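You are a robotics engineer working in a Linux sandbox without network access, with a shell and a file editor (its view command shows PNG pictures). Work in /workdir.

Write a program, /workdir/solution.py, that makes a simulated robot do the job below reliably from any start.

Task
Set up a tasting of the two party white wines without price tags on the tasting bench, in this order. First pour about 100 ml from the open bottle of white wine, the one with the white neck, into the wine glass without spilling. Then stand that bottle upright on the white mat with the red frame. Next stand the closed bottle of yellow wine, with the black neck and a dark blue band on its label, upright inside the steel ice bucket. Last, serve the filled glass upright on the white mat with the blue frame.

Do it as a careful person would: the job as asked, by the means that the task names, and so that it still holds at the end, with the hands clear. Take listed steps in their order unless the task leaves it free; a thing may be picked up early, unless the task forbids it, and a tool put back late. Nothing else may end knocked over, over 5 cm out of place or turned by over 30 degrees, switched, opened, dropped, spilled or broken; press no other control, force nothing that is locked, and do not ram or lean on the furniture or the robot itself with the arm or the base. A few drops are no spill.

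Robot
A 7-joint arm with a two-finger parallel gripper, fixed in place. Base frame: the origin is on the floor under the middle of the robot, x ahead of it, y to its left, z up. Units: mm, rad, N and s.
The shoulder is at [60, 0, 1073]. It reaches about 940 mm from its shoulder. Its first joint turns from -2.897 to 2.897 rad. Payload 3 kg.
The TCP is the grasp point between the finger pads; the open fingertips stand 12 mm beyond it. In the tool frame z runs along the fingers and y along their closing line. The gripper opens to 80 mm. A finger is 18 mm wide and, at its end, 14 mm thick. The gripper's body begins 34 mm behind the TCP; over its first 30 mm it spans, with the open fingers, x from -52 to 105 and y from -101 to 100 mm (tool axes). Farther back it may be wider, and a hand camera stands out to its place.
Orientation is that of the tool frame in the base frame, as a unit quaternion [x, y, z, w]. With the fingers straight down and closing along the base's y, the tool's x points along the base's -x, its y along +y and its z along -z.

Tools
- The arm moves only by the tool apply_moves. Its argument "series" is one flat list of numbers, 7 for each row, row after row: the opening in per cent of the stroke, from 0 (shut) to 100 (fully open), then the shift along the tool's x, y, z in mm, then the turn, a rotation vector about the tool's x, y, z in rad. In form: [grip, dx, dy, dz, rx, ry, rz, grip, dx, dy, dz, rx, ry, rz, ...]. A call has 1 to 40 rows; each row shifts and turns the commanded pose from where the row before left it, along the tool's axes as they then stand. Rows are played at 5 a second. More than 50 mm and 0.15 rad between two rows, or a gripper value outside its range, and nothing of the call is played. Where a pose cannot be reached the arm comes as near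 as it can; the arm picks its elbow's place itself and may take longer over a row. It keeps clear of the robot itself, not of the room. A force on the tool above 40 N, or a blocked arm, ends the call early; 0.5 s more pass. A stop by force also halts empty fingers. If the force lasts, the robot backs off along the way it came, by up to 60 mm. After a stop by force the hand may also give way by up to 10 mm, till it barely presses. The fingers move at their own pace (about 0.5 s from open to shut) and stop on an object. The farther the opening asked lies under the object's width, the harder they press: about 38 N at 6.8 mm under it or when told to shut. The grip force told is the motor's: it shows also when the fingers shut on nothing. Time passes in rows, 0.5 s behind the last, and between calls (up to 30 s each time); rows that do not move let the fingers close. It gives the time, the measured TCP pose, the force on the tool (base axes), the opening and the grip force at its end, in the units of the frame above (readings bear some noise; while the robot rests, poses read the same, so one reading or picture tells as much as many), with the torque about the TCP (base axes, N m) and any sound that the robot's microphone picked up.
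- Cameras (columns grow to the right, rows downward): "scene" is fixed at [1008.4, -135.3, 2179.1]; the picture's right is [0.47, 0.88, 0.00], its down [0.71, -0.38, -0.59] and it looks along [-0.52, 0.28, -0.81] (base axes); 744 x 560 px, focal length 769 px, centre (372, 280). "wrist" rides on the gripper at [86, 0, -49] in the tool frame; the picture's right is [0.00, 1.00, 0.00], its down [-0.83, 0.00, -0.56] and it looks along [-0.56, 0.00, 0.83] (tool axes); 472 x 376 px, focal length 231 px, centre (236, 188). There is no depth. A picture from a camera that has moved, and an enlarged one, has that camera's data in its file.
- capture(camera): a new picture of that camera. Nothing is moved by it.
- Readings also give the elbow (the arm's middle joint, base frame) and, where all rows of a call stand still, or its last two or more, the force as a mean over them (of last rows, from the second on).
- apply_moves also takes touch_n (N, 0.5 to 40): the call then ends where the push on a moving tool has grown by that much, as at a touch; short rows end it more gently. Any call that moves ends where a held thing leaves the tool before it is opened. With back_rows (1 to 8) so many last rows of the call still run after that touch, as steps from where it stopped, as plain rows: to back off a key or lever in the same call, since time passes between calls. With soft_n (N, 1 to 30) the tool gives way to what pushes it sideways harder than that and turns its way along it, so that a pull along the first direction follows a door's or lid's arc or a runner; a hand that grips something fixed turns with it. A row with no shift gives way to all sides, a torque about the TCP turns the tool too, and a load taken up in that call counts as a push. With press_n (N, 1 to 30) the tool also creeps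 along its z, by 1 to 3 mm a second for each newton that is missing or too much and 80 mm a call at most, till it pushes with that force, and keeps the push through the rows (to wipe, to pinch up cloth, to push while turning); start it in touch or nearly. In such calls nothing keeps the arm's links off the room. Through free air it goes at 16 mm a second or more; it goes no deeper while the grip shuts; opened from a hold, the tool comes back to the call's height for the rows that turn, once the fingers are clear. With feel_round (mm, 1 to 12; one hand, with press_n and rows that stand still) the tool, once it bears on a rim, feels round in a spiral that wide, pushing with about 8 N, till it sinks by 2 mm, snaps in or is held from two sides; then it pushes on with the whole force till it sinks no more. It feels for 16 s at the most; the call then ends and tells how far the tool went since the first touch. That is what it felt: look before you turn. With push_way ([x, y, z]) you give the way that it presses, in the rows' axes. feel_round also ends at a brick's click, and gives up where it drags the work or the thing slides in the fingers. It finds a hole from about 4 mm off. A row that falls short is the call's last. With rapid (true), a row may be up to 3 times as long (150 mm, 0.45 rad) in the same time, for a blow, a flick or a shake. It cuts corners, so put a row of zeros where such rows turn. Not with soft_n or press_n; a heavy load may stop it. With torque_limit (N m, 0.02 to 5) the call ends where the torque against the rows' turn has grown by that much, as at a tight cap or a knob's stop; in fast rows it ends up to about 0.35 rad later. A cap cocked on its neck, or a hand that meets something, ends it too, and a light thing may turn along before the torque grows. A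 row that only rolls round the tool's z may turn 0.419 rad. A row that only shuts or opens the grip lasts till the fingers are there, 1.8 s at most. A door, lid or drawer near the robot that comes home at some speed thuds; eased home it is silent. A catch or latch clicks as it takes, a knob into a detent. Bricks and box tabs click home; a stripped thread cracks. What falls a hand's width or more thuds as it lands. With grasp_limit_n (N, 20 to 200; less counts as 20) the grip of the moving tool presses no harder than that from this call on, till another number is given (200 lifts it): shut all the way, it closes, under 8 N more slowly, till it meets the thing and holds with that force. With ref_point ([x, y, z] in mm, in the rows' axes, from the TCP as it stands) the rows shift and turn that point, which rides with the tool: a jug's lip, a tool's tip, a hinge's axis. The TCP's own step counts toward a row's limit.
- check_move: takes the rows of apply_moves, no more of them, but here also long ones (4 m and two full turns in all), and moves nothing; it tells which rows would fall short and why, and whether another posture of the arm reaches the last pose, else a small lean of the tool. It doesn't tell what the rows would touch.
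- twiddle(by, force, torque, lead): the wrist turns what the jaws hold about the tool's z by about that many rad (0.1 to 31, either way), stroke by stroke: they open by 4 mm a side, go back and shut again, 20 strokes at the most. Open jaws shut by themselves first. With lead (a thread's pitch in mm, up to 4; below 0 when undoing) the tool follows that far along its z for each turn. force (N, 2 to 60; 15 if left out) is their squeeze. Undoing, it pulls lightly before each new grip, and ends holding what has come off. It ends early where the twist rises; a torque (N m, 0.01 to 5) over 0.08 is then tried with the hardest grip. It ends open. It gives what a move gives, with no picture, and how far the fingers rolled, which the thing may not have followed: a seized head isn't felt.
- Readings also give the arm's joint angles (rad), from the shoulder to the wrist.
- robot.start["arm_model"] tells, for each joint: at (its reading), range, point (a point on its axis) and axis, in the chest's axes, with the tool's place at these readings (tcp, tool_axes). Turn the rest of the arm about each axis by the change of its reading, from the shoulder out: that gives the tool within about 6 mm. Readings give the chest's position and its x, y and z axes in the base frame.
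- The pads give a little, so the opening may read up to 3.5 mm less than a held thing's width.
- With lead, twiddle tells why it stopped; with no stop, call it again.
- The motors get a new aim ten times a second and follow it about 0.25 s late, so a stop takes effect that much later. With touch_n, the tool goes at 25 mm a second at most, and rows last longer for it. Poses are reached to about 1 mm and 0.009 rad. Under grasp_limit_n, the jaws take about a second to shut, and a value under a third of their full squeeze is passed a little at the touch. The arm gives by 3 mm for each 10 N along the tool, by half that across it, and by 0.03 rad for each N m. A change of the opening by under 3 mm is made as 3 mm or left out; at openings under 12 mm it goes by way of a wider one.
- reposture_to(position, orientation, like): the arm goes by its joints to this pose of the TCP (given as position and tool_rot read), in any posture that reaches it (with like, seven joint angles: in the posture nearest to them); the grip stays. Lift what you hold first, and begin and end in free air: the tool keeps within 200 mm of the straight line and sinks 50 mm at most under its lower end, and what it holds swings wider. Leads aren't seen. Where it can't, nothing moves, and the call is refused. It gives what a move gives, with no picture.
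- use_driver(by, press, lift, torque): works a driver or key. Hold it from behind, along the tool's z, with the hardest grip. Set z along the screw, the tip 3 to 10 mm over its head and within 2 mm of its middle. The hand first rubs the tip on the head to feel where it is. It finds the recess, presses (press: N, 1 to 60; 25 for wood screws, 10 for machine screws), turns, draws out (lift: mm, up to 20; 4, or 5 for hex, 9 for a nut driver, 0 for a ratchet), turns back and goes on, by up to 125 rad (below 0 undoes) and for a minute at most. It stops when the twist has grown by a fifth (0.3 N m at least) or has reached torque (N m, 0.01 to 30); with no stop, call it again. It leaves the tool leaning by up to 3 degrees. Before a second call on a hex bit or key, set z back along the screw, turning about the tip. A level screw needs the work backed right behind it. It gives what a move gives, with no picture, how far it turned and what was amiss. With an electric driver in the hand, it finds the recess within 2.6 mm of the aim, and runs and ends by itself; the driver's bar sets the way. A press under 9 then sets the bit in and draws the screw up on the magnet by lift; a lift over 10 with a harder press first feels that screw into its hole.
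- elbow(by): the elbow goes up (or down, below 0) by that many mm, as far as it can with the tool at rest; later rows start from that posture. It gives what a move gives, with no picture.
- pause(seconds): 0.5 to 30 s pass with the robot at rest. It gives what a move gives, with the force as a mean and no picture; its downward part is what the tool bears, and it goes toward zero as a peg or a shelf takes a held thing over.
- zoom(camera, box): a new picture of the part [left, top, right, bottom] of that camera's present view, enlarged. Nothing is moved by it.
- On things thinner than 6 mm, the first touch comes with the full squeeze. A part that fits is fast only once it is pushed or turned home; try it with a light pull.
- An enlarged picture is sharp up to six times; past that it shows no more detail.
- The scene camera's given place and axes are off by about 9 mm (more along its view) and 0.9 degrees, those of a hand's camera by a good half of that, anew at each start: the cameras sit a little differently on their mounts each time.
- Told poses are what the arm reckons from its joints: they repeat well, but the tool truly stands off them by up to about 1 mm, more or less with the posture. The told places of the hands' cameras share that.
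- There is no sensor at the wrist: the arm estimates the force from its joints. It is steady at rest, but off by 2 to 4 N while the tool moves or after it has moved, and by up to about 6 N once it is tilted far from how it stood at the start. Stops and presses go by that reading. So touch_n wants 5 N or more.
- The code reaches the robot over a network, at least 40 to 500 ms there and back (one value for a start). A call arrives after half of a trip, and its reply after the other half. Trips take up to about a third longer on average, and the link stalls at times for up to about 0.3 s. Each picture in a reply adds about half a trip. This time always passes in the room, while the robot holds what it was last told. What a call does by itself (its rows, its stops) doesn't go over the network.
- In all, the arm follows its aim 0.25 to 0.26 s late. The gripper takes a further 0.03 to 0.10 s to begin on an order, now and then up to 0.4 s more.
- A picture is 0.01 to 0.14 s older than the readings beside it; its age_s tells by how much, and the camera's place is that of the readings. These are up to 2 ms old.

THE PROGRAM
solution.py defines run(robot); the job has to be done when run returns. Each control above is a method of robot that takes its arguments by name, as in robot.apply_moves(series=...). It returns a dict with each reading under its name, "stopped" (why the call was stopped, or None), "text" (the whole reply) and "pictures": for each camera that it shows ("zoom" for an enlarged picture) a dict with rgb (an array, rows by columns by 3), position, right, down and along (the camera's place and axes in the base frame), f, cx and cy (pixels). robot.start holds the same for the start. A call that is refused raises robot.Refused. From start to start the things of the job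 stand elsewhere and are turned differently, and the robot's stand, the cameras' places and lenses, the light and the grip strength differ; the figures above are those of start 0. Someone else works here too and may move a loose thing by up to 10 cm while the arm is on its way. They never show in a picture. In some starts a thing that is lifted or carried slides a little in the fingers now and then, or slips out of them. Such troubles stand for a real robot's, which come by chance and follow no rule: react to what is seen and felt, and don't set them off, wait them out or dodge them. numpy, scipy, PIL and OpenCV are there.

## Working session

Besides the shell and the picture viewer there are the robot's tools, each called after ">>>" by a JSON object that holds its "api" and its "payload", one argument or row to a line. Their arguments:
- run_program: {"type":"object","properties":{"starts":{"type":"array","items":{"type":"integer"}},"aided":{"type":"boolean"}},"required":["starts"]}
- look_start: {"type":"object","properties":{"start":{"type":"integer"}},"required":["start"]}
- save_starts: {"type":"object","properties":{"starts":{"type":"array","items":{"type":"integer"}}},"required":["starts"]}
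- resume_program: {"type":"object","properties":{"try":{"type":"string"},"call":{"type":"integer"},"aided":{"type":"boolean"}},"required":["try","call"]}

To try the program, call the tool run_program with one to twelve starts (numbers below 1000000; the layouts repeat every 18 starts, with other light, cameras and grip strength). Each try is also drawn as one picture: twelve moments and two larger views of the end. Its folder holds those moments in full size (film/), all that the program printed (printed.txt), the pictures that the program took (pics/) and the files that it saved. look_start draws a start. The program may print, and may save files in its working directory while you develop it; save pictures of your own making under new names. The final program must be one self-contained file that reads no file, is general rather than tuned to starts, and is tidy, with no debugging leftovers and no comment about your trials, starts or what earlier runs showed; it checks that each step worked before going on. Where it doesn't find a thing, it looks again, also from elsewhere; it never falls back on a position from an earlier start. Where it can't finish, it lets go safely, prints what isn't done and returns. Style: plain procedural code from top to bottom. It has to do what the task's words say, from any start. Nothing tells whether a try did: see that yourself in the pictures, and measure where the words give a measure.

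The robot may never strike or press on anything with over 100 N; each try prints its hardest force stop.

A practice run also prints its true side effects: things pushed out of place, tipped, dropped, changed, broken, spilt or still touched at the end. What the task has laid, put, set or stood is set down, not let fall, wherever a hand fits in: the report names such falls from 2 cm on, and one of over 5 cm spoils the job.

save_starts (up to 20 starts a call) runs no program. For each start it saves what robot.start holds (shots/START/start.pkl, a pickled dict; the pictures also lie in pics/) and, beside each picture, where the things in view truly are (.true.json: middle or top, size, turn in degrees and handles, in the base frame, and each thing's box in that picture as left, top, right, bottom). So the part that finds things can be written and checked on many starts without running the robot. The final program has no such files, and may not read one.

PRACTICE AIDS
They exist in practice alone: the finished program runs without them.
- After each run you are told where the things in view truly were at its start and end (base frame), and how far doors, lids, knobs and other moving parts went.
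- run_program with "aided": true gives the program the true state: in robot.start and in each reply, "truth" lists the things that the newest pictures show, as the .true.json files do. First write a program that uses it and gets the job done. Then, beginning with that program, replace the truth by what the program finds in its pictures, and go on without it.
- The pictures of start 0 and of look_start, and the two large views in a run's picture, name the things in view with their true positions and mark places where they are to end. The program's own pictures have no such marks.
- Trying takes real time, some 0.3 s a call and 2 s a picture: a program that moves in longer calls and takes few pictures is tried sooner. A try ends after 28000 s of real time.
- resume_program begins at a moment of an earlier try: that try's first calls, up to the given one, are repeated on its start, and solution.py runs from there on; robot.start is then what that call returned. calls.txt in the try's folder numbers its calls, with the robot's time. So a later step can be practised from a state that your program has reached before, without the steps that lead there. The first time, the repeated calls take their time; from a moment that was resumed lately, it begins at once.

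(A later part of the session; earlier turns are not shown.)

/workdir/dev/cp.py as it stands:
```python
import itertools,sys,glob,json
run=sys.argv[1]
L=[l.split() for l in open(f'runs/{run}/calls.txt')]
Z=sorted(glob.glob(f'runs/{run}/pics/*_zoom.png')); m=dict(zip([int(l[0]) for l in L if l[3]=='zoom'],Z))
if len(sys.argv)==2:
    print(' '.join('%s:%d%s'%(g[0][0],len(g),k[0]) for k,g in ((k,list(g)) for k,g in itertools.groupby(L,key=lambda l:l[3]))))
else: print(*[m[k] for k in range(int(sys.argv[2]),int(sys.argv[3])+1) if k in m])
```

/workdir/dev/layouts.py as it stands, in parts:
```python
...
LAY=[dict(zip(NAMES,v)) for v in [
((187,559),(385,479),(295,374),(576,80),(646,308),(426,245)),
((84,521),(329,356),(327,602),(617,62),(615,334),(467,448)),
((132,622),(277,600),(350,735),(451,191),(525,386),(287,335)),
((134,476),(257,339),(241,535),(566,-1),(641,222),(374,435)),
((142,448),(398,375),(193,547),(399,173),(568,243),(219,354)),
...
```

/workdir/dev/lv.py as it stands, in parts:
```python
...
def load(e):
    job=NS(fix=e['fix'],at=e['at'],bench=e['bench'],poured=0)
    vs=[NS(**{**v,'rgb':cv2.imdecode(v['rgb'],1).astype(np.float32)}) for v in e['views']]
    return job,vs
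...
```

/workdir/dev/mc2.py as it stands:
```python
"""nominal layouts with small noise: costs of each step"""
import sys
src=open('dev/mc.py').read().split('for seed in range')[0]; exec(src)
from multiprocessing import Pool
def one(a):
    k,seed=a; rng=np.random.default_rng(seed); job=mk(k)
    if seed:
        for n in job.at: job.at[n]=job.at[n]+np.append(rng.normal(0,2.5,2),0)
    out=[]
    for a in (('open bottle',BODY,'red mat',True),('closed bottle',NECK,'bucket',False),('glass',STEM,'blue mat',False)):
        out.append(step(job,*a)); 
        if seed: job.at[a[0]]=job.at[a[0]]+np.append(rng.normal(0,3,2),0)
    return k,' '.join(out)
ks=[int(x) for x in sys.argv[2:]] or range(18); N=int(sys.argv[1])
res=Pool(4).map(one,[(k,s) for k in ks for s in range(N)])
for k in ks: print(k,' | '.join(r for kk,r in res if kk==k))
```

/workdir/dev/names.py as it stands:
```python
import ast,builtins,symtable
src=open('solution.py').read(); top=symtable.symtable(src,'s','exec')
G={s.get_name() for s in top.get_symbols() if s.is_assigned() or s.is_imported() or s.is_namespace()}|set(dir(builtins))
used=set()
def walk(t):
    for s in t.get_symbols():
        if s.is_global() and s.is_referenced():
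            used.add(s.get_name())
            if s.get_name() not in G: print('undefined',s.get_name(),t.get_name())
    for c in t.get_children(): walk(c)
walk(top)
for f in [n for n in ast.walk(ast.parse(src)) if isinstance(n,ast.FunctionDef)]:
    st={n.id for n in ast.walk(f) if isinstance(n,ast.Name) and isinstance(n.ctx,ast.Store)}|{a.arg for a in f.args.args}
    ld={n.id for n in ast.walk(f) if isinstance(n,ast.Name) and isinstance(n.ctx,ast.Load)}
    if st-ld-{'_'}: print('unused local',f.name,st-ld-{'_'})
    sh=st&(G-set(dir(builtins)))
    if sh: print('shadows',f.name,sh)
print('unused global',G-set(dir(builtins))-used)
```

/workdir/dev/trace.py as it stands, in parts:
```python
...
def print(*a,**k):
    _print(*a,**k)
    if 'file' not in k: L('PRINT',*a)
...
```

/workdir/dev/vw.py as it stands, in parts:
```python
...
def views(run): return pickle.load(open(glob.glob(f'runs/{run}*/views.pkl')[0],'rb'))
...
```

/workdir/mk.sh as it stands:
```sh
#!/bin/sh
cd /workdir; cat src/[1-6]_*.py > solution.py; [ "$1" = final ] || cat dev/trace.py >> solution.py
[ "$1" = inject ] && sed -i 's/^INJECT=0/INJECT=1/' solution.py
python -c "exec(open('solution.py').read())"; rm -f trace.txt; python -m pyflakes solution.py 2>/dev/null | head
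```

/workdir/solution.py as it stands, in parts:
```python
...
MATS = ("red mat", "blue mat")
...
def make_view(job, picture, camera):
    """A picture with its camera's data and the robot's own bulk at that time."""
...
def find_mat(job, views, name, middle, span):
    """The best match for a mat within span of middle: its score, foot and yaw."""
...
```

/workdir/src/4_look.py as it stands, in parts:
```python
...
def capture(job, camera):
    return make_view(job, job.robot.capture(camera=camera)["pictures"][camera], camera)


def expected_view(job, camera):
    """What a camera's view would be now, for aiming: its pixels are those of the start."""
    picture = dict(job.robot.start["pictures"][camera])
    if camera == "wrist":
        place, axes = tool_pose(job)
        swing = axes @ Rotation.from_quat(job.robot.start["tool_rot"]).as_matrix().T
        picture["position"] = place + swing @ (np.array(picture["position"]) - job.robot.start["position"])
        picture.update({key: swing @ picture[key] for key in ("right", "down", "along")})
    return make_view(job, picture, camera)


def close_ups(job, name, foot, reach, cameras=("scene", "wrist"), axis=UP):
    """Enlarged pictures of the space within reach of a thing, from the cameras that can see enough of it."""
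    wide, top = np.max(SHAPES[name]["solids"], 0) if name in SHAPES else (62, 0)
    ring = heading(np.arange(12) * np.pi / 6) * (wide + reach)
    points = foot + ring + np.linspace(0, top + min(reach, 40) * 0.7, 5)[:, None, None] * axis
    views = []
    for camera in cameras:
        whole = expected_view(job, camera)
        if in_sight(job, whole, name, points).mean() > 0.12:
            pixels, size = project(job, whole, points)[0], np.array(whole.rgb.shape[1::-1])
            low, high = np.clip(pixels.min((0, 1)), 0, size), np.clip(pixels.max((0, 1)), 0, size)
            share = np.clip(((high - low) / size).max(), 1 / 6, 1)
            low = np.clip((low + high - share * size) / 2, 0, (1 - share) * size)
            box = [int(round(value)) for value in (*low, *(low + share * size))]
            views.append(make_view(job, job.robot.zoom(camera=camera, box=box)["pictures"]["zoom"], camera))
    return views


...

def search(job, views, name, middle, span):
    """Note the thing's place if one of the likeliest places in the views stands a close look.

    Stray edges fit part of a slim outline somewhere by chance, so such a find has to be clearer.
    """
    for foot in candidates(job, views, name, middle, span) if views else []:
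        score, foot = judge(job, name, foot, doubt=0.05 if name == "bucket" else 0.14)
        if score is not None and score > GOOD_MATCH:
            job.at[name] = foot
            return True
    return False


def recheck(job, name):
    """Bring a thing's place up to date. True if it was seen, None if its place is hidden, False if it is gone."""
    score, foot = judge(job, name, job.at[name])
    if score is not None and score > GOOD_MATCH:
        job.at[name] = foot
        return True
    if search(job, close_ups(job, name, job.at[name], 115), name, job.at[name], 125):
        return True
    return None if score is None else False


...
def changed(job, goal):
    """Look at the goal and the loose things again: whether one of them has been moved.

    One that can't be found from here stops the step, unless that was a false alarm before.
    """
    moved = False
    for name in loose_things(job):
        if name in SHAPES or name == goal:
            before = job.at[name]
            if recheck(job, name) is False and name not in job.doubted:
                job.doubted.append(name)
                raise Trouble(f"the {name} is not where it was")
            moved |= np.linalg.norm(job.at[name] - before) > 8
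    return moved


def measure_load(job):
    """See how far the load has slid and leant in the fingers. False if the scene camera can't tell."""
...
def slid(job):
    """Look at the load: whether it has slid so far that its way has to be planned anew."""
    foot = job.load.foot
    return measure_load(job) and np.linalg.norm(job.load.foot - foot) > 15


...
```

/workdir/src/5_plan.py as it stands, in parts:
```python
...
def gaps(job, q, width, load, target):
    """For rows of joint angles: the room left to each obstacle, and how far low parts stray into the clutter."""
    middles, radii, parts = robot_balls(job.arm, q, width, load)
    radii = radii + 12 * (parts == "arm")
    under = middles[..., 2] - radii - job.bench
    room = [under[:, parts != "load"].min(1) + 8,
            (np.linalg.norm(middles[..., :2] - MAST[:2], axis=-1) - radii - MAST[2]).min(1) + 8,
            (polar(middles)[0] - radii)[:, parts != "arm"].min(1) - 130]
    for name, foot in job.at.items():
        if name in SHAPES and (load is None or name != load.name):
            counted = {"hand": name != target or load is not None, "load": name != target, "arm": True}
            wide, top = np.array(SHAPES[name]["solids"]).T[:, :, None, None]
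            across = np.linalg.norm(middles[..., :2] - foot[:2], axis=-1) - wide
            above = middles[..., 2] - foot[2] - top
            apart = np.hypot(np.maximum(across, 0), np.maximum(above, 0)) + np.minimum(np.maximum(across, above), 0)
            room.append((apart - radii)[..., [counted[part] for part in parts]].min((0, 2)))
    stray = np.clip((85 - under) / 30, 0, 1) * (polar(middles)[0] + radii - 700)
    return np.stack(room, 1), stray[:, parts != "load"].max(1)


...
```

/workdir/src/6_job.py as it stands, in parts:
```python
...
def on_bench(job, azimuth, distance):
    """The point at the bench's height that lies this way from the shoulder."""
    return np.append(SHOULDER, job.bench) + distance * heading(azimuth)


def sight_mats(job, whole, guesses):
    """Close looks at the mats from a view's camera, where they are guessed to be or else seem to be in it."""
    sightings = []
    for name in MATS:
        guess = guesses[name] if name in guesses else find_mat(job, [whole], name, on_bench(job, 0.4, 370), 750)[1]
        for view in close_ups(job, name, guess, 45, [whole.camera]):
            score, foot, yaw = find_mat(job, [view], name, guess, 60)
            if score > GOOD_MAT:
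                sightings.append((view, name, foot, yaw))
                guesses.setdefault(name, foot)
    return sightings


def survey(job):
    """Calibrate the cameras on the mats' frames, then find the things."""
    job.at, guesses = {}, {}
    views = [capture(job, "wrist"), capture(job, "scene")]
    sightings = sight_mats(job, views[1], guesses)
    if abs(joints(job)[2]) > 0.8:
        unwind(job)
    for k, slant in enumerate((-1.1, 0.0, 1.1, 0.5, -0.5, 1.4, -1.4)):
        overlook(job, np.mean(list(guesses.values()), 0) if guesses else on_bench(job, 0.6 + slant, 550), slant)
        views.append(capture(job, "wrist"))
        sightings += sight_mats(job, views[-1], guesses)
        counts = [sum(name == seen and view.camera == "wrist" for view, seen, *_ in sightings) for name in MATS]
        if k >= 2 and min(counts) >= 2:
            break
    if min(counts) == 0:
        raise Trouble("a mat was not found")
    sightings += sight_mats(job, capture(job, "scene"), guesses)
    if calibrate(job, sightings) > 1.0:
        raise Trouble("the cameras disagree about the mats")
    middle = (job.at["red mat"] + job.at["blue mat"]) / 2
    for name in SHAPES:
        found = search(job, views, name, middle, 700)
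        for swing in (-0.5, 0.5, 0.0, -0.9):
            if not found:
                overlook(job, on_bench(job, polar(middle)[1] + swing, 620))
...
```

View /workdir/pics/a.png

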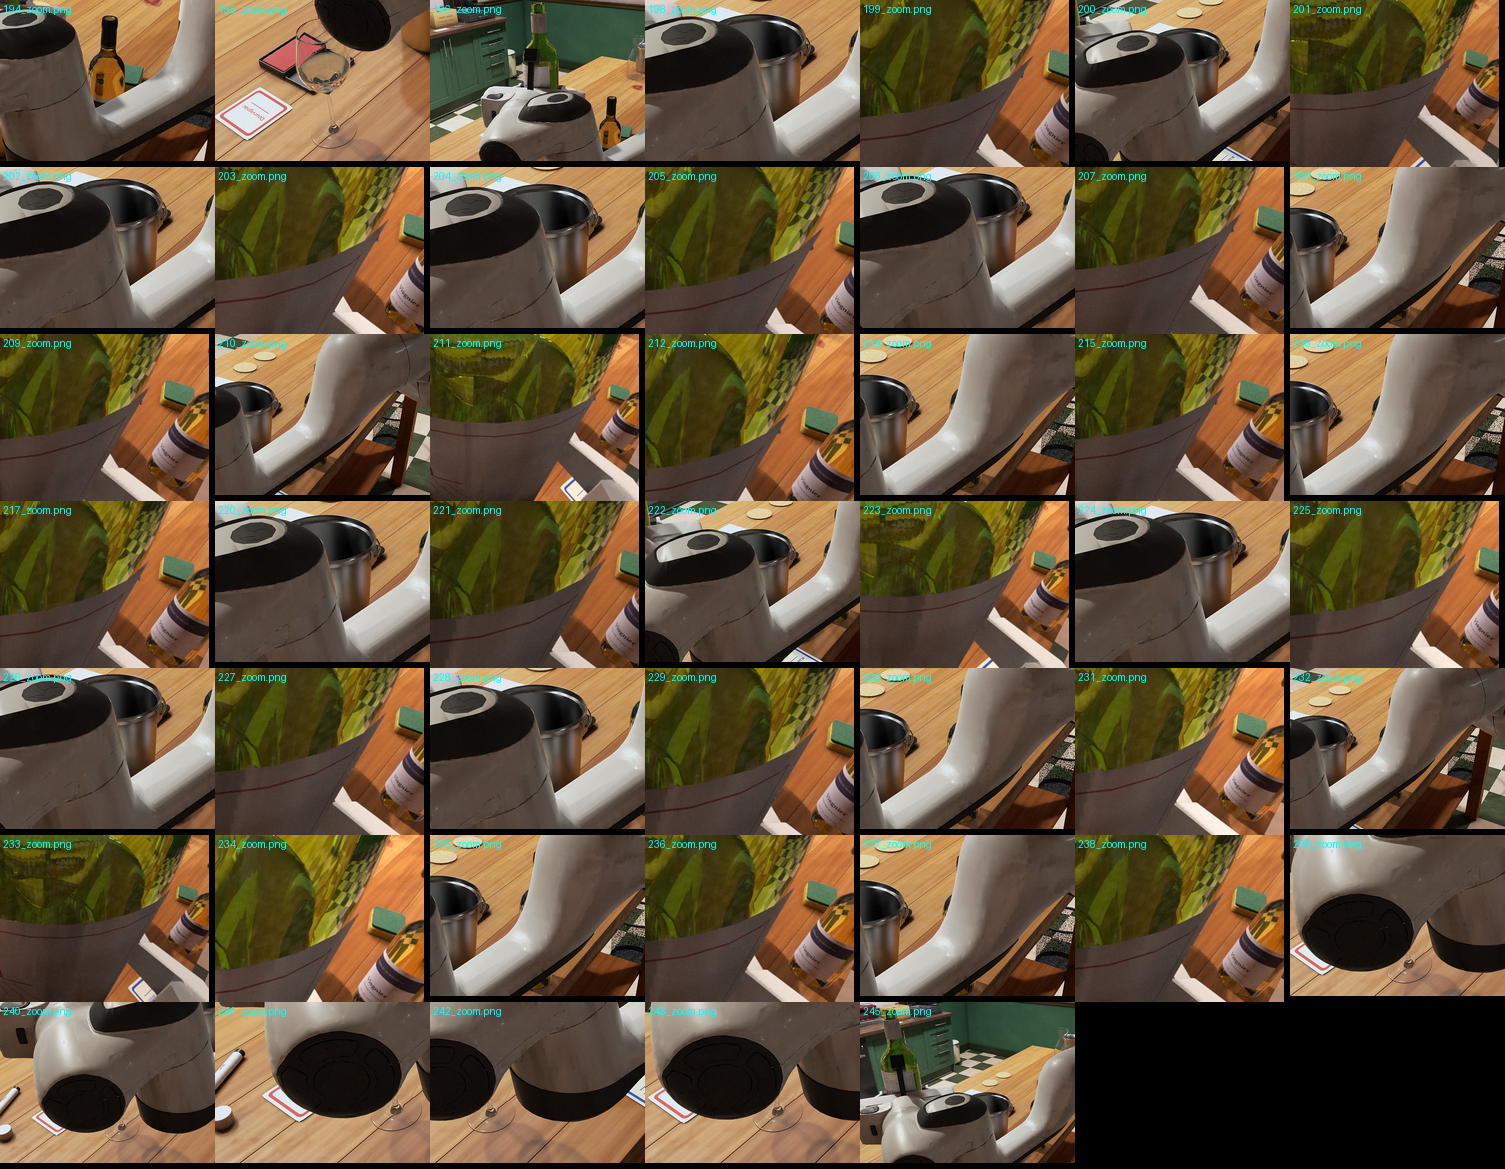

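```bash
cd /workdir && python - <<'EOF'
import re
def sub(f,a,b):
    s=open(f).read(); assert s.count(a)==1,(f,a,s.count(a)); open(f,'w').write(s.replace(a,b))
# tiles
sub('src/4_look.py','''def expected_view(job, camera):''','''def zoom(job, camera, box):
    box = [int(round(value)) for value in box]
    return make_view(job, job.robot.zoom(camera=camera, box=box)["pictures"]["zoom"], camera)


def quarters(job, camera):
    """A camera's whole view in four enlarged pictures."""
    rows, columns = np.array(job.robot.start["pictures"][camera]["rgb"].shape[:2]) / 2
    return [zoom(job, camera, (x, y, x + columns, y + rows)) for x in (0, columns) for y in (0, rows)]


def expected_view(job, camera):''')
sub('src/4_look.py','''            box = [int(round(value)) for value in (*low, *(low + share * size))]
            views.append(make_view(job, job.robot.zoom(camera=camera, box=box)["pictures"]["zoom"], camera))
''','''            views.append(zoom(job, camera, (*low, *(low + share * size))))
''')
sub('src/6_job.py','''def sight_mats(job, whole, guesses):
    """Close looks at the mats from a view's camera, where they are guessed to be or else seem to be in it."""
    sightings = []
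    for name in MATS:
        guess = guesses[name] if name in guesses else find_mat(job, [whole], name, on_bench(job, 0.4, 370), 750)[1]
        for view in close_ups(job, name, guess, 45, [whole.camera]):''','''def sight_mats(job, camera, guesses):
    """Close looks at the mats from a camera, where they are guessed to be or else seem to be in its view."""
    sightings, wide = [], quarters(job, camera) if len(guesses) < len(MATS) else []
    for name in MATS:
        guess = guesses[name] if name in guesses else find_mat(job, wide, name, on_bench(job, 0.4, 370), 750)[1]
        for view in close_ups(job, name, guess, 45, [camera]):''')
sub('src/6_job.py','sight_mats(job, views[1], guesses)','sight_mats(job, "scene", guesses)')
sub('src/6_job.py','sight_mats(job, views[-1], guesses)','sight_mats(job, "wrist", guesses)')
sub('src/6_job.py','sight_mats(job, capture(job, "scene"), guesses)','sight_mats(job, "scene", guesses)')
# caution
sub('src/4_look.py','def search(job, views, name, middle, span):','def search(job, views, name, middle, span, caution=1):')
sub('src/4_look.py','doubt=0.05 if name == "bucket" else 0.14)','doubt=caution * (0.05 if name == "bucket" else 0.14))')
sub('src/4_look.py','def recheck(job, name):','def recheck(job, name, caution=1):')
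sub('src/4_look.py','name, job.at[name], 125):','name, job.at[name], 125, caution):')
sub('src/4_look.py','''    One that can't be found from here stops the step, unless that was a false alarm before.
''','''    The arm hides much from here, so only a clear find at a new place counts. A thing that is gone
    from its place stops the step, unless that was a false alarm before.
''')
sub('src/4_look.py','if recheck(job, name) is False','if recheck(job, name, caution=2) is False')
sub('src/4_look.py','''whether it has slid so far that its way has to be planned anew."""
    foot = job.load.foot
    return measure_load(job) and np.linalg.norm(job.load.foot - foot) > 15''','''whether it has slid down so far that its way has to be planned anew."""
    foot = job.load.foot
    return measure_load(job) and (foot - job.load.foot) @ job.load.axis > 15''')
sub('src/5_plan.py','''            room.append((apart - radii)''','''            if load is not None:        # it may come as near to a neighbour as it stood
                stood = np.linalg.norm(job.at[load.name] - foot) - wide.max() - radii[parts == "load"].max()
                apart = apart + np.clip(6 - stood, 0, 15) * (parts == "load")
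            room.append((apart - radii)''')
EOF
./mk.sh final; python dev/names.py | grep -v shadows; awk 'length>120' solution.py; python dev/mc2.py 8 7
```

```text
unused global {'run'}
7 3 1 4 | 3 1 4 | 3 1 4 | 3 1 4 | 3 1 4 | 3 1 4 | 3 1 3 | 3 1 4
```

```bash
cd /workdir; ./mk.sh
```

```text
(no output)
```

>>> {"api": "run_program", "payload": {
  "starts": [134,139,146],
  "aided": true
}}

```text
start 134: the program ran to its end; ended at 364 s after 339 calls; force stops 0; side effects: none; picture: runs/048_start134/film.png
truly, at the start (base frame, mm): white wine bottle middle [47.0, 518.0, 1076.0], turned 153.0 degrees; wine glass middle [143.0, 595.0, 1032.0], turned 122.0 degrees; beer mat middle [274.0, 682.0, 931.0], turned -87.0 degrees; white wine bottle middle [308.0, 233.0, 1078.0], turned 131.0 degrees; ice bucket top [501.0, 362.0, 934.0], turned 135.0 degrees; beer mat middle [199.0, 375.0, 931.0], turned -48.0 degrees
truly, at the end (base frame, mm): white wine bottle middle [271.0, 683.0, 1078.0], turned 121.0 degrees; wine glass middle [198.0, 375.0, 1034.0], turned 78.0 degrees; beer mat middle [274.0, 682.0, 931.0], turned -87.0 degrees; white wine bottle middle [502.0, 364.0, 1082.0], turned 158.0 degrees; beer mat middle [199.0, 375.0, 931.0], turned -48.0 degrees
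truly, parts that move: ice bucket handle turns from 93 (shut) to -93 (open) degrees: 93 at the start, 93 to 93 on the way, 93 at the end; kitchen scale tare button slides from 0 (shut) to 2 (open) mm: -0 at the start, -0 to -0 on the way, -0 at the end
Done: about 97 ml poured, both bottles and the glass in their places.

start 139: the program ran to its end; ended at 444 s after 279 calls; force stops 0; side effects: none; picture: runs/048_start139/film.png
truly, at the start (base frame, mm): white wine bottle middle [81.0, 571.0, 1076.0], turned 25.0 degrees; wine glass middle [426.0, 493.0, 1032.0], turned -75.0 degrees; beer mat middle [352.0, 636.0, 931.0], turned 51.0 degrees; white wine bottle middle [607.0, 91.0, 1078.0], turned -8.0 degrees; ice bucket top [573.0, 319.0, 934.0], turned 135.0 degrees; beer mat middle [378.0, 280.0, 931.0], turned -41.0 degrees
truly, at the end (base frame, mm): white wine bottle middle [354.0, 633.0, 1078.0], turned 23.0 degrees; wine glass middle [379.0, 281.0, 1034.0], turned -149.0 degrees; beer mat middle [352.0, 636.0, 931.0], turned 51.0 degrees; white wine bottle middle [576.0, 319.0, 1082.0], turned -8.0 degrees; beer mat middle [378.0, 280.0, 931.0], turned -41.0 degrees
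truly, parts that move: ice bucket handle turns from 93 (shut) to -93 (open) degrees: 93 at the start, 93 to 93 on the way, 93 at the end; kitchen scale tare button slides from 0 (shut) to 2 (open) mm: -0 at the start, -0 to -0 on the way, -0 at the end
Done: about 106 ml poured, both bottles and the glass in their places.

start 146: the program ran to its end; ended at 370 s after 347 calls; force stops 0; side effects: none; picture: runs/048_start146/film.png
truly, at the start (base frame, mm): white wine bottle middle [132.0, 622.0, 1076.0], turned -115.0 degrees; wine glass middle [277.0, 600.0, 1032.0], turned -26.0 degrees; beer mat middle [350.0, 735.0, 931.0], turned 43.0 degrees; white wine bottle middle [451.0, 191.0, 1078.0], turned -165.0 degrees; beer mat middle [287.0, 335.0, 931.0], turned 127.0 degrees
truly, at the end (base frame, mm): white wine bottle middle [348.0, 739.0, 1078.0], turned -131.0 degrees; wine glass middle [287.0, 335.0, 1034.0], turned -85.0 degrees; beer mat middle [350.0, 735.0, 931.0], turned 43.0 degrees; white wine bottle middle [523.0, 388.0, 1082.0], turned -135.0 degrees; beer mat middle [287.0, 335.0, 931.0], turned 127.0 degrees
truly, parts that move: ice bucket handle turns from 93 (shut) to -93 (open) degrees: 93 at the start, 93 to 93 on the way, 93 at the end; kitchen scale tare button slides from 0 (shut) to 2 (open) mm: -0 at the start, -0 to -0 on the way, -0 at the end
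Done: about 95 ml poured, both bottles and the glass in their places.
```

```bash
cd /workdir && for s in 134 139 146; do echo == $s; grep -E '^   (load|calib|RECHECK|choose)' runs/048_start$s/trace.txt | cut -c1-170; done; cat dev/ml.py | head -40
```

```text
== 134
   calib 0.14 10 bench 929.9 [-3.8 -2.  -6.8  1.7  8.1  1.9] [  5.   -0.9  -6.    2.4 -11.7 -15.6]
   choose open bottle red mat total 7.7 rel -98 spot None
   load open bottle True [-112.     0.     4.5] lean -1.0 mid [34.5  0.   7.1] true [31.3 -0.2  6.8] call 66
   load open bottle True [-109.8    0.     0.7] lean -3.0 mid [36.4  0.   8.4] true [31.3 -0.2  6.8] call 71
   load open bottle True [-113.     0.     4.5] lean 0.5 mid [33.5  0.   3.2] true [31.3 -0.2  6.8] call 77
   load open bottle True [-112.   -0.    0.] lean -1.0 mid [34.5  0.   2.6] true [31.3 -0.2  6.8] call 82
   load open bottle True [-113.    0.    4.] lean 0.2 mid [33.5  0.   3.4] true [31.3 -0.2  6.8] call 169
   load open bottle True [-109.9    0.     1.7] lean -2.5 mid [36.5  0.   8.1] true [31.3 -0.2  6.8] call 174
   load open bottle True [-112.     0.     7.5] lean -0.2 mid [34.5  0.   8.2] true [31.3 -0.2  6.8] call 181
   choose open bottle red mat total 2.6 rel 68 spot None
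   load open bottle True [-226.4   -0.    79.6] lean 0.0 mid [-88.8   0.   29.4] true [-90.8   0.2  32.3] call 217
   load open bottle False [-226.4   -0.    79.6] lean 0.0 mid [-88.8   0.   29.4] true [-90.8   0.2  32.3] call 223
   load open bottle True [-227.3   -0.    80. ] lean 0.0 mid [-89.7   0.   29.7] true [-90.8   0.2  32.3] call 229
   load open bottle True [-226.4    0.    79.6] lean 0.0 mid [-88.8   0.   29.4] true [-90.8   0.2  32.3] call 235
   choose closed bottle bucket total 1.1 rel -98 spot None
   load closed bottle True [-229.2   -0.    83.7] lean 0.0 mid [-90.2   0.   32.9] true [-90.8   0.2  32.3] call 269
   load closed bottle True [-229.2   -0.    85.2] lean 0.0 mid [-90.2   0.   34.4] true [-90.8   0.2  32.3] call 274
   load closed bottle True [-229.2   -0.    83.7] lean 0.0 mid [-90.2   0.   32.9] true [-90.8   0.2  32.3] call 278
   load closed bottle True [-233.9   -0.    83.9] lean 0.0 mid [-94.9   0.   33.1] true [-90.8   0.2  32.3] call 283
   choose glass blue mat total 1.4 rel -75 spot None
   load glass True [-64.   0.   5.] lean -0.0 mid [38.5  0.   5. ] true [36.6 -0.2  4.8] call 314
   load glass True [-65.   0.   5.] lean -0.0 mid [37.5  0.   5. ] true [36.6 -0.2  4.8] call 318
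   load glass True [-69.    0.    6.5] lean -0.0 mid [33.5  0.   6.5] true [36.6 -0.2  4.8] call 321
   load glass True [-67.    0.    6.5] lean -0.0 mid [35.5  0.   6.5] true [36.6 -0.2  4.8] call 325
== 139
   calib 0.11 10 bench 929.8 [ 4.6  3.4 -6.2  0.7 -1.4 -4.5] [ -5.9   2.5 -16.   -6.   16.8  -3.1]
   choose open bottle red mat total 2.6 rel -82 spot None
   load open bottle True [-116.    0.    5.] lean -0.0 mid [30.5  0.   5. ] true [30.6  0.4  5.8] call 61
   load open bottle True [-114.    0.    4.] lean -0.5 mid [32.5  0.   5.3] true [30.6  0.4  5.8] call 68
   load open bottle True [-116.     0.     5.5] lean 0.2 mid [30.5  0.   4.9] true [30.6  0.4  5.8] call 73
   load open bottle True [-113.    0.    5.] lean -0.0 mid [33.5  0.   5. ] true [30.6  0.4  5.8] call 78
   load open bottle True [-116.     0.     3.5] lean -0.0 mid [30.5  0.   3.5] true [30.6  0.4  5.8] call 160
   load open bottle True [-113.    0.    5.] lean -0.0 mid [33.5  0.   5. ] true [30.6  0.4  5.8] call 167
   load open bottle True [-113.    0.    4.] lean -0.5 mid [33.5  0.   5.3] true [30.6  0.4  5.8] call 175
   choose closed bottle bucket total 1.3 rel -45 spot None
   load closed bottle True [-233.9    0.    85.4] lean 0.0 mid [-94.9   0.   34.6] true [-89.    0.8  33.8] call 208
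   load closed bottle True [-230.1    0.    82.5] lean 0.0 mid [-91.1   0.   31.8] true [-89.    0.8  33.8] call 212
   load closed bottle True [-228.3    0.    80.3] lean 0.0 mid [-89.2   0.   29.6] true [-89.    0.8  33.8] call 216
   RECHECK glass None
   load closed bottle True [-233.9    0.    83.9] lean 0.0 mid [-94.9   0.   33.1] true [-89.    0.8  33.8] call 225
   choose glass blue mat total 1.8 rel -30 spot None
   load glass True [-67.   0.   5.] lean -0.0 mid [35.5  0.   5. ] true [34.6  0.4  4.7] call 256
   load glass True [-67.  -0.   5.] lean -0.0 mid [35.5  0.   5. ] true [34.6  0.4  4.7] call 259
   load glass True [-67.  -0.   5.] lean -0.0 mid [35.5  0.   5. ] true [34.6  0.4  4.7] call 262
   load glass True [-71.    0.    3.5] lean -0.0 mid [31.5  0.   3.5] true [34.6  0.4  4.7] call 265
== 146
   calib 0.14 8 bench 929.9 [-3.   0.8 -1.  -4.2  4.1  3.4] [  2.4  -2.7 -10.3  15.8  -4.    4.9]
   choose open bottle red mat total 7.4 rel -68 spot None
   load open bottle True [-119.9    0.     0.8] lean -2.0 mid [26.5  0.   5.9] true [31.6  0.   3. ] call 62
   RECHECK glass None
   load open bottle True [-116.    -0.     6.5] lean -0.0 mid [30.5  0.   6.5] true [31.6  0.   3. ] call 73
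   RECHECK bucket None
   load open bottle True [-115.    -0.     3.5] lean -0.0 mid [31.5  0.   3.5] true [31.6  0.   3. ] call 80
   load open bottle True [-114.    0.    6.] lean 0.5 mid [32.5  0.   4.7] true [31.6  0.   3. ] call 85
   RECHECK bucket None
   load open bottle True [-116.   -0.    3.] lean -1.0 mid [30.5  0.   5.5] true [31.6  0.   3. ] call 155
   RECHECK bucket None
   RECHECK glass None
   load open bottle True [-116.    -0.     4.5] lean -0.2 mid [30.5  0.   5.1] true [31.6  0.   3. ] call 170
   RECHECK closed bottle None
   load open bottle True [-117.   -0.    4.] lean -0.5 mid [29.5  0.   5.3] true [31.6  0.   3. ] call 180
   choose open bottle red mat total 3.0 rel 45 spot None
   RECHECK bucket None
   load open bottle True [-226.4    0.    82.6] lean 0.0 mid [-88.8   0.   32.4] true [-90.7  -0.6  31.4] call 221
   load open bottle False [-226.4    0.    82.6] lean 0.0 mid [-88.8   0.   32.4] true [-90.1   0.8  32.8] call 228
   load open bottle True [-228.3    0.    84.8] lean 0.0 mid [-90.6   0.   34.6] true [-90.1   0.8  32.8] call 234
   load open bottle True [-230.1    0.    82.5] lean 0.0 mid [-92.5   0.   32.3] true [-90.1   0.8  32.8] call 240
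   choose closed bottle bucket total 1.1 rel -82 spot None
   load closed bottle False [-228.3    0.    83.3] lean 0.0 mid [-89.2   0.   32.6] true [-89.   -0.1  30.8] call 273
   load closed bottle False [-228.3    0.    83.3] lean 0.0 mid [-89.2   0.   32.6] true [-89.   -0.1  30.8] call 277
   load closed bottle False [-228.3    0.    83.3] lean 0.0 mid [-89.2   0.   32.6] true [-89.   -0.1  30.8] call 281
   load closed bottle False [-228.3    0.    83.3] lean 0.0 mid [-89.2   0.   32.6] true [-89.   -0.1  30.8] call 286
   choose glass blue mat total 1.4 rel -60 spot None
   RECHECK blue mat None
   load glass True [-68.   0.   5.] lean -0.0 mid [34.5  0.   5. ] true [35.1 -0.2  4.7] call 323
   load glass True [-69.   0.   5.] lean -0.0 mid [33.5  0.   5. ] true [35.1 -0.2  4.7] call 326
   load glass True [-69.   -0.    6.5] lean -0.0 mid [33.5  0.   6.5] true [35.1 -0.2  4.7] call 329
   RECHECK blue mat None
   load glass True [-70.  -0.   5.] lean -0.0 mid [32.5  0.   5. ] true [35.1 -0.2  4.7] call 333
# replay measure_load on logged views against truth
import sys; sys.path.insert(0,'dev'); from lv import *
H={'open bottle':146.5,'closed bottle':148,'glass':102.5}
def cases(pats):
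    for d in sorted(sum([glob.glob(f'runs/{a}_start*') for a in pats],[])):
        run=d[5:]
        for e in views(run):
            if e['load'] and e['name']==e['load']['name'] and e['reach']==40 and e['views'] and e['name'] in e['truth']:
                yield run,e
def prep(e):
    job,vs=load(e); job.reading=e['reading']; job.load=NS(**e['load']); n=e['name']
    job.load.grasp={115:BODY,243:NECK,67:STEM}[job.load.grasp.height]
    R=Rotation.from_quat(e['reading']['tool_rot']).as_matrix(); true=R.T@(e['truth'][n][0]-e['reading']['position'])
    return job,vs,true,R
if __name__=='__main__':
    out=[]
    for run,e in cases(sys.argv[2:]):
        job,vs,true,R=prep(e); measure_load.__globals__['close_ups']=lambda *a:vs
        ok=measure_load(job); mid=job.load.foot+H[e['name']]*job.load.axis
        out.append((run[2:3]+run[9:],e['n'],e['name'][0]+str(job.load.grasp.height),ok,float((true-mid)@job.load.axis),abs(R[2,1])>.5))
    pickle.dump(out,open(sys.argv[1],'wb'))
```

```bash
cd /workdir && ./mk.sh final; cp solution.py dev/final_v4.py; grep -c trace solution.py
```

```text
0
```

>>> {"api": "run_program", "payload": {
  "starts": [147,148,149,150,151,152,153,154,155,156,157,158]
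}}

```text
start 147: the program ran to its end; ended at 316 s after 281 calls; force stops 0; side effects: none; picture: runs/049_start147/film.png
truly, at the start (base frame, mm): white wine bottle middle [134.0, 476.0, 1076.0], turned -7.0 degrees; wine glass middle [257.0, 339.0, 1032.0], turned 30.0 degrees; beer mat middle [241.0, 535.0, 931.0], turned 20.0 degrees; white wine bottle middle [566.0, -1.0, 1078.0], turned 155.0 degrees; ice bucket top [641.0, 222.0, 934.0], turned 135.0 degrees; beer mat middle [374.0, 435.0, 931.0], turned 35.0 degrees
truly, at the end (base frame, mm): white wine bottle middle [241.0, 538.0, 1078.0], turned -17.0 degrees; wine glass middle [374.0, 436.0, 1034.0], turned 2.0 degrees; beer mat middle [241.0, 535.0, 931.0], turned 20.0 degrees; white wine bottle middle [644.0, 219.0, 1082.0], turned 176.0 degrees; beer mat middle [374.0, 435.0, 931.0], turned 35.0 degrees
truly, parts that move: ice bucket handle turns from 93 (shut) to -93 (open) degrees: 93 at the start, 93 to 93 on the way, 93 at the end; kitchen scale tare button slides from 0 (shut) to 2 (open) mm: -0 at the start, -0 to -0 on the way, -0 at the end
Done: about 99 ml poured, both bottles and the glass in their places.

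start 148: the program ran to its end; ended at 421 s after 308 calls; force stops 0; side effects: none; picture: runs/049_start148/film.png
truly, at the start (base frame, mm): white wine bottle middle [142.0, 448.0, 1076.0], turned 47.0 degrees; wine glass middle [398.0, 375.0, 1032.0], turned 24.0 degrees; beer mat middle [193.0, 547.0, 931.0], turned -81.0 degrees; white wine bottle middle [399.0, 173.0, 1078.0], turned -30.0 degrees; ice bucket top [568.0, 243.0, 934.0], turned 135.0 degrees; beer mat middle [219.0, 354.0, 931.0], turned -134.0 degrees
truly, at the end (base frame, mm): white wine bottle middle [190.0, 547.0, 1078.0], turned 66.0 degrees; wine glass middle [219.0, 353.0, 1034.0], turned 13.0 degrees; beer mat middle [193.0, 547.0, 931.0], turned -81.0 degrees; white wine bottle middle [574.0, 241.0, 1082.0], turned -8.0 degrees; beer mat middle [219.0, 354.0, 931.0], turned -134.0 degrees
truly, parts that move: ice bucket handle turns from 93 (shut) to -93 (open) degrees: 93 at the start, 93 to 93 on the way, 93 at the end
Setback: the open bottle slid in the fingers.
Done: about 102 ml poured, both bottles and the glass in their places.

start 149: the program ran to its end; ended at 329 s after 259 calls; force stops 0; side effects: none; picture: runs/049_start149/film.png
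truly, at the start (base frame, mm): white wine bottle middle [227.0, 592.0, 1076.0], turned -12.0 degrees; wine glass middle [383.0, 553.0, 1032.0], turned -136.0 degrees; beer mat middle [403.0, 711.0, 931.0], turned 125.0 degrees; white wine bottle middle [538.0, 197.0, 1078.0], turned -134.0 degrees; beer mat middle [443.0, 443.0, 931.0], turned -5.0 degrees
truly, at the end (base frame, mm): white wine bottle middle [403.0, 716.0, 1078.0], turned -22.0 degrees; wine glass middle [442.0, 447.0, 1034.0], turned -169.0 degrees; beer mat middle [403.0, 711.0, 931.0], turned 125.0 degrees; white wine bottle middle [649.0, 396.0, 1082.0], turned -100.0 degrees; beer mat middle [443.0, 443.0, 931.0], turned -5.0 degrees
truly, parts that move: ice bucket handle turns from 93 (shut) to -93 (open) degrees: 93 at the start, 93 to 93 on the way, 93 at the end
Done: about 97 ml poured, both bottles and the glass in their places.

start 150: the program ran to its end; ended at 349 s after 317 calls; force stops 0; side effects: none; picture: runs/049_start150/film.png
truly, at the start (base frame, mm): white wine bottle middle [180.0, 520.0, 1076.0], turned -53.0 degrees; wine glass middle [334.0, 404.0, 1032.0], turned -117.0 degrees; beer mat middle [257.0, 689.0, 931.0], turned -43.0 degrees; white wine bottle middle [500.0, 228.0, 1078.0], turned -124.0 degrees; ice bucket top [649.0, 395.0, 934.0], turned 135.0 degrees; beer mat middle [414.0, 470.0, 931.0], turned -137.0 degrees
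truly, at the end (base frame, mm): white wine bottle middle [255.0, 690.0, 1078.0], turned -18.0 degrees; wine glass middle [414.0, 471.0, 1034.0], turned -100.0 degrees; beer mat middle [257.0, 689.0, 931.0], turned -43.0 degrees; white wine bottle middle [651.0, 396.0, 1082.0], turned -96.0 degrees; beer mat middle [414.0, 470.0, 931.0], turned -137.0 degrees
truly, parts that move: ice bucket handle turns from 93 (shut) to -93 (open) degrees: 93 at the start, 93 to 93 on the way, 93 at the end
Done: about 95 ml poured, both bottles and the glass in their places.

start 151: the program ran to its end; ended at 343 s after 332 calls; force stops 0; side effects: none; picture: runs/049_start151/film.png
truly, at the start (base frame, mm): white wine bottle middle [73.0, 573.0, 1076.0], turned 7.0 degrees; wine glass middle [425.0, 435.0, 1032.0], turned 47.0 degrees; beer mat middle [214.0, 643.0, 931.0], turned 17.0 degrees; white wine bottle middle [397.0, 167.0, 1078.0], turned 140.0 degrees; beer mat middle [315.0, 390.0, 931.0], turned -64.0 degrees
truly, at the end (base frame, mm): white wine bottle middle [214.0, 642.0, 1078.0], turned -26.0 degrees; wine glass middle [317.0, 389.0, 1034.0], turned 31.0 degrees; beer mat middle [214.0, 643.0, 931.0], turned 17.0 degrees; white wine bottle middle [535.0, 332.0, 1082.0], turned 178.0 degrees; beer mat middle [315.0, 390.0, 931.0], turned -63.0 degrees
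truly, parts that move: ice bucket handle turns from 93 (shut) to -93 (open) degrees: 93 at the start, 93 to 93 on the way, 93 at the end; kitchen scale tare button slides from 0 (shut) to 2 (open) mm: -0 at the start, -0 to -0 on the way, -0 at the end
Done: about 95 ml poured, both bottles and the glass in their places.

start 152: the program ran to its end; ended at 364 s after 335 calls; force stops 0; side effects: none; picture: runs/049_start152/film.png
truly, at the start (base frame, mm): white wine bottle middle [47.0, 518.0, 1076.0], turned 153.0 degrees; wine glass middle [143.0, 595.0, 1032.0], turned 122.0 degrees; beer mat middle [274.0, 682.0, 931.0], turned -87.0 degrees; white wine bottle middle [308.0, 233.0, 1078.0], turned 131.0 degrees; beer mat middle [199.0, 375.0, 931.0], turned -48.0 degrees
truly, at the end (base frame, mm): white wine bottle middle [269.0, 677.0, 1078.0], turned 124.0 degrees; wine glass middle [199.0, 374.0, 1034.0], turned 75.0 degrees; beer mat middle [274.0, 682.0, 931.0], turned -87.0 degrees; white wine bottle middle [502.0, 362.0, 1082.0], turned 162.0 degrees; beer mat middle [199.0, 375.0, 931.0], turned -48.0 degrees
truly, parts that move: ice bucket handle turns from 93 (shut) to -93 (open) degrees: 93 at the start, 93 to 93 on the way, 93 at the end; kitchen scale tare button slides from 0 (shut) to 2 (open) mm: -0 at the start, -0 to -0 on the way, -0 at the end
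Done: about 95 ml poured, both bottles and the glass in their places.

start 153: the program ran to its end; ended at 412 s after 279 calls; force stops 0; side effects: none; picture: runs/049_start153/film.png
truly, at the start (base frame, mm): white wine bottle middle [216.0, 532.0, 1076.0], turned 96.0 degrees; wine glass middle [329.0, 459.0, 1032.0], turned 145.0 degrees; beer mat middle [409.0, 659.0, 931.0], turned 154.0 degrees; white wine bottle middle [495.0, 197.0, 1078.0], turned -74.0 degrees; beer mat middle [305.0, 327.0, 931.0], turned 131.0 degrees
truly, at the end (base frame, mm): white wine bottle middle [408.0, 653.0, 1078.0], turned 74.0 degrees; wine glass middle [304.0, 327.0, 1034.0], turned 117.0 degrees; beer mat middle [409.0, 659.0, 931.0], turned 154.0 degrees; white wine bottle middle [655.0, 335.0, 1082.0], turned -41.0 degrees; beer mat middle [305.0, 327.0, 931.0], turned 131.0 degrees
truly, parts that move: ice bucket handle turns from 93 (shut) to -93 (open) degrees: 93 at the start, 93 to 93 on the way, 93 at the end; kitchen scale tare button slides from 0 (shut) to 2 (open) mm: -0 at the start, -0 to -0 on the way, -0 at the end
Done: about 104 ml poured, both bottles and the glass in their places.

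start 154: the program ran to its end; ended at 279 s after 272 calls; force stops 0; side effects: none; picture: runs/049_start154/film.png
truly, at the start (base frame, mm): white wine bottle middle [192.0, 542.0, 1076.0], turned -5.0 degrees; wine glass middle [410.0, 556.0, 1032.0], turned 39.0 degrees; beer mat middle [273.0, 648.0, 931.0], turned -131.0 degrees; white wine bottle middle [602.0, 141.0, 1078.0], turned 88.0 degrees; beer mat middle [391.0, 401.0, 931.0], turned 137.0 degrees
truly, at the end (base frame, mm): white wine bottle middle [275.0, 648.0, 1078.0], turned 4.0 degrees; wine glass middle [390.0, 402.0, 1034.0], turned 55.0 degrees; beer mat middle [273.0, 648.0, 931.0], turned -130.0 degrees; white wine bottle middle [640.0, 395.0, 1082.0], turned 121.0 degrees; beer mat middle [391.0, 401.0, 931.0], turned 137.0 degrees
truly, parts that move: ice bucket handle turns from 93 (shut) to -93 (open) degrees: 93 at the start, 93 to 93 on the way, 93 at the end; kitchen scale tare button slides from 0 (shut) to 2 (open) mm: -0 at the start, -0 to -0 on the way, -0 at the end
Done: about 97 ml poured, both bottles and the glass in their places.

start 155: the program ran to its end; ended at 405 s after 273 calls; force stops 0; side effects: none; picture: runs/049_start155/film.png
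truly, at the start (base frame, mm): white wine bottle middle [604.0, 240.0, 1076.0], turned 114.0 degrees; wine glass middle [508.0, 131.0, 1032.0], turned 169.0 degrees; beer mat middle [705.0, 310.0, 931.0], turned -85.0 degrees; white wine bottle middle [496.0, -295.0, 1078.0], turned -14.0 degrees; beer mat middle [560.0, -49.0, 931.0], turned 75.0 degrees
truly, at the end (base frame, mm): white wine bottle middle [704.0, 311.0, 1078.0], turned 138.0 degrees; wine glass middle [558.0, -50.0, 1034.0], turned 162.0 degrees; beer mat middle [705.0, 310.0, 931.0], turned -85.0 degrees; white wine bottle middle [753.0, -196.0, 1082.0], turned 20.0 degrees; beer mat middle [560.0, -49.0, 931.0], turned 75.0 degrees
truly, parts that move: ice bucket handle turns from 93 (shut) to -93 (open) degrees: 93 at the start, 93 to 93 on the way, 93 at the end; kitchen scale tare button slides from 0 (shut) to 2 (open) mm: -0 at the start, -0 to -0 on the way, -0 at the end
Done: about 99 ml poured, both bottles and the glass in their places.

start 156: the program ran to its end; ended at 479 s after 500 calls; force stops 0; side effects: none; picture: runs/049_start156/film.png
truly, at the start (base frame, mm): white wine bottle middle [124.0, 539.0, 1076.0], turned -63.0 degrees; wine glass middle [223.0, 440.0, 1032.0], turned 14.0 degrees; beer mat middle [254.0, 682.0, 931.0], turned 73.0 degrees; white wine bottle middle [507.0, 103.0, 1078.0], turned -147.0 degrees; beer mat middle [293.0, 349.0, 931.0], turned -59.0 degrees; ice bucket handle middle [635.0, 334.0, 1097.0], turned to 93.0 degrees (shut 93.0, open -93.0); ice bucket middle [588.0, 378.0, 1025.0], turned 48.0 degrees
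truly, at the end (base frame, mm): white wine bottle middle [257.0, 683.0, 1078.0], turned -54.0 degrees; wine glass middle [291.0, 349.0, 1034.0], turned -3.0 degrees; beer mat middle [254.0, 682.0, 931.0], turned 73.0 degrees; white wine bottle middle [587.0, 377.0, 1082.0], turned -103.0 degrees; beer mat middle [293.0, 349.0, 931.0], turned -59.0 degrees
truly, parts that move: ice bucket handle turns from 93 (shut) to -93 (open) degrees: 93 at the start, 93 to 93 on the way, 93 at the end; kitchen scale tare button slides from 0 (shut) to 2 (open) mm: -0 at the start, -0 to -0 on the way, -0 at the end
Setback: the open bottle slid in the fingers.
Setback: the closed bottle is not where it was.
Setback: the closed bottle slipped out of the fingers.
Done: about 95 ml poured, both bottles and the glass in their places.

start 157: the program ran to its end; ended at 655 s after 488 calls; force stops 0; side effects: none; picture: runs/049_start157/film.png
truly, at the start (base frame, mm): white wine bottle middle [81.0, 571.0, 1076.0], turned 25.0 degrees; wine glass middle [426.0, 493.0, 1032.0], turned -76.0 degrees; beer mat middle [352.0, 636.0, 931.0], turned 51.0 degrees; white wine bottle middle [607.0, 91.0, 1078.0], turned -8.0 degrees; beer mat middle [378.0, 280.0, 931.0], turned -41.0 degrees
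truly, at the end (base frame, mm): white wine bottle middle [354.0, 636.0, 1078.0], turned 34.0 degrees; wine glass middle [378.0, 280.0, 1034.0], turned -153.0 degrees; beer mat middle [352.0, 636.0, 931.0], turned 51.0 degrees; white wine bottle middle [575.0, 319.0, 1082.0], turned -4.0 degrees; beer mat middle [378.0, 280.0, 931.0], turned -41.0 degrees
truly, parts that move: ice bucket handle turns from 93 (shut) to -93 (open) degrees: 93 at the start, 93 to 93 on the way, 93 at the end; kitchen scale tare button slides from 0 (shut) to 2 (open) mm: -0 at the start, -0 to -0 on the way, -0 at the end
Setback: the open bottle slipped out of the fingers.
Setback: the open bottle slid in the fingers.
Setback: the open bottle slid in the fingers.
Setback: the open bottle slid in the fingers.
Done: about 95 ml poured, both bottles and the glass in their places.

start 158: the program ran to its end; ended at 439 s after 338 calls; force stops 0; side effects: none; picture: runs/049_start158/film.png
truly, at the start (base frame, mm): white wine bottle middle [115.0, 593.0, 1076.0], turned 80.0 degrees; wine glass middle [188.0, 482.0, 1032.0], turned -15.0 degrees; beer mat middle [296.0, 716.0, 931.0], turned -154.0 degrees; white wine bottle middle [563.0, 194.0, 1078.0], turned -97.0 degrees; ice bucket top [610.0, 426.0, 934.0], turned 135.0 degrees; beer mat middle [401.0, 486.0, 931.0], turned 120.0 degrees
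truly, at the end (base frame, mm): white wine bottle middle [297.0, 713.0, 1078.0], turned 60.0 degrees; wine glass middle [400.0, 485.0, 1034.0], turned 0.0 degrees; beer mat middle [296.0, 716.0, 931.0], turned -154.0 degrees; white wine bottle middle [609.0, 429.0, 1082.0], turned -80.0 degrees; beer mat middle [401.0, 486.0, 931.0], turned 120.0 degrees
truly, parts that move: ice bucket handle turns from 93 (shut) to -93 (open) degrees: 93 at the start, 93 to 93 on the way, 93 at the end; kitchen scale tare button slides from 0 (shut) to 2 (open) mm: -0 at the start, -0 to -0 on the way, -0 at the end
Done: about 104 ml poured, both bottles and the glass in their places.
```

```bash
cd /workdir; cat > dev/lvr.sh <<'EOF'
#!/bin/sh
# levels for all starts of a run
cd /workdir; python - "$1" > /tmp/args <<'PY'
import sys,glob
exec(open('dev/layouts.py').read())
for d in sorted(glob.glob(f'runs/{sys.argv[1]}_start*')):
    L=LAY[int(d.split('start')[1])%18]; print(d[5:]+':'+','.join(str(v) for n in ('glass','red mat','blue mat') for v in L[n]))
PY
NZ=24 python dev/lv3.py $(cat /tmp/args) | wc -l
python -c "
import cv2; a=cv2.imread('pics/a.png'); import numpy as np
r=[np.vstack([a[y:y+20],a[y+70:y+180]]) for y in range(0,a.shape[0],300)]; cv2.imwrite('pics/a.png',np.vstack(r))"
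EOF
chmod +x dev/lvr.sh; dev/lvr.sh 049; python dev/cp.py 049_start157 | cut -c1-900
```

```text
12
1:2c 3:6z 9:1r 10:1c 11:2z 13:2r 15:1c 16:2z 18:2r 20:1c 21:11z 32:1r 33:2a 35:9z 44:1a 45:9z 54:9a 63:2r 65:2z 67:1r 68:2z 70:1r 71:2z 73:1r 74:6z 80:2r 82:2z 84:1r 85:2z 87:1r 88:2a 90:9z 99:1a 100:9z 109:4a 113:1z 114:1a 115:1p 116:1a 117:1p 118:6a 124:2r 126:2z 128:1r 129:2a 131:9z 140:1a 141:9z 150:4a 154:1z 155:1a 156:1p 157:1a 158:1p 159:6a 165:2r 167:2z 169:1r 170:2a 172:9z 181:1a 182:9z 191:4a 195:1z 196:1a 197:1p 198:1a 199:1p 200:6a 206:2r 208:2z 210:1r 211:2a 213:9z 222:1a 223:9z 232:4a 236:1z 237:1a 238:4z 242:1a 243:13z 256:1a 257:12z 269:1a 270:1z 271:1a 272:4p 276:1z 277:1a 278:4p 282:1z 283:1a 284:4p 288:1z 289:1a 290:4p 294:1z 295:1a 296:4p 300:1z 301:1a 302:4p 306:1z 307:1a 308:4p 312:1z 313:1a 314:4p 318:1z 319:1a 320:1p 321:1z 322:1p 323:1z 324:1p 325:1z 326:1a 327:1p 328:1z 329:1p 330:2z 332:1a 333:1p 334:1z 335:2a 337:14z 351:1a 352:15z 367:1a 368:11z 379:1a 380:1p
```

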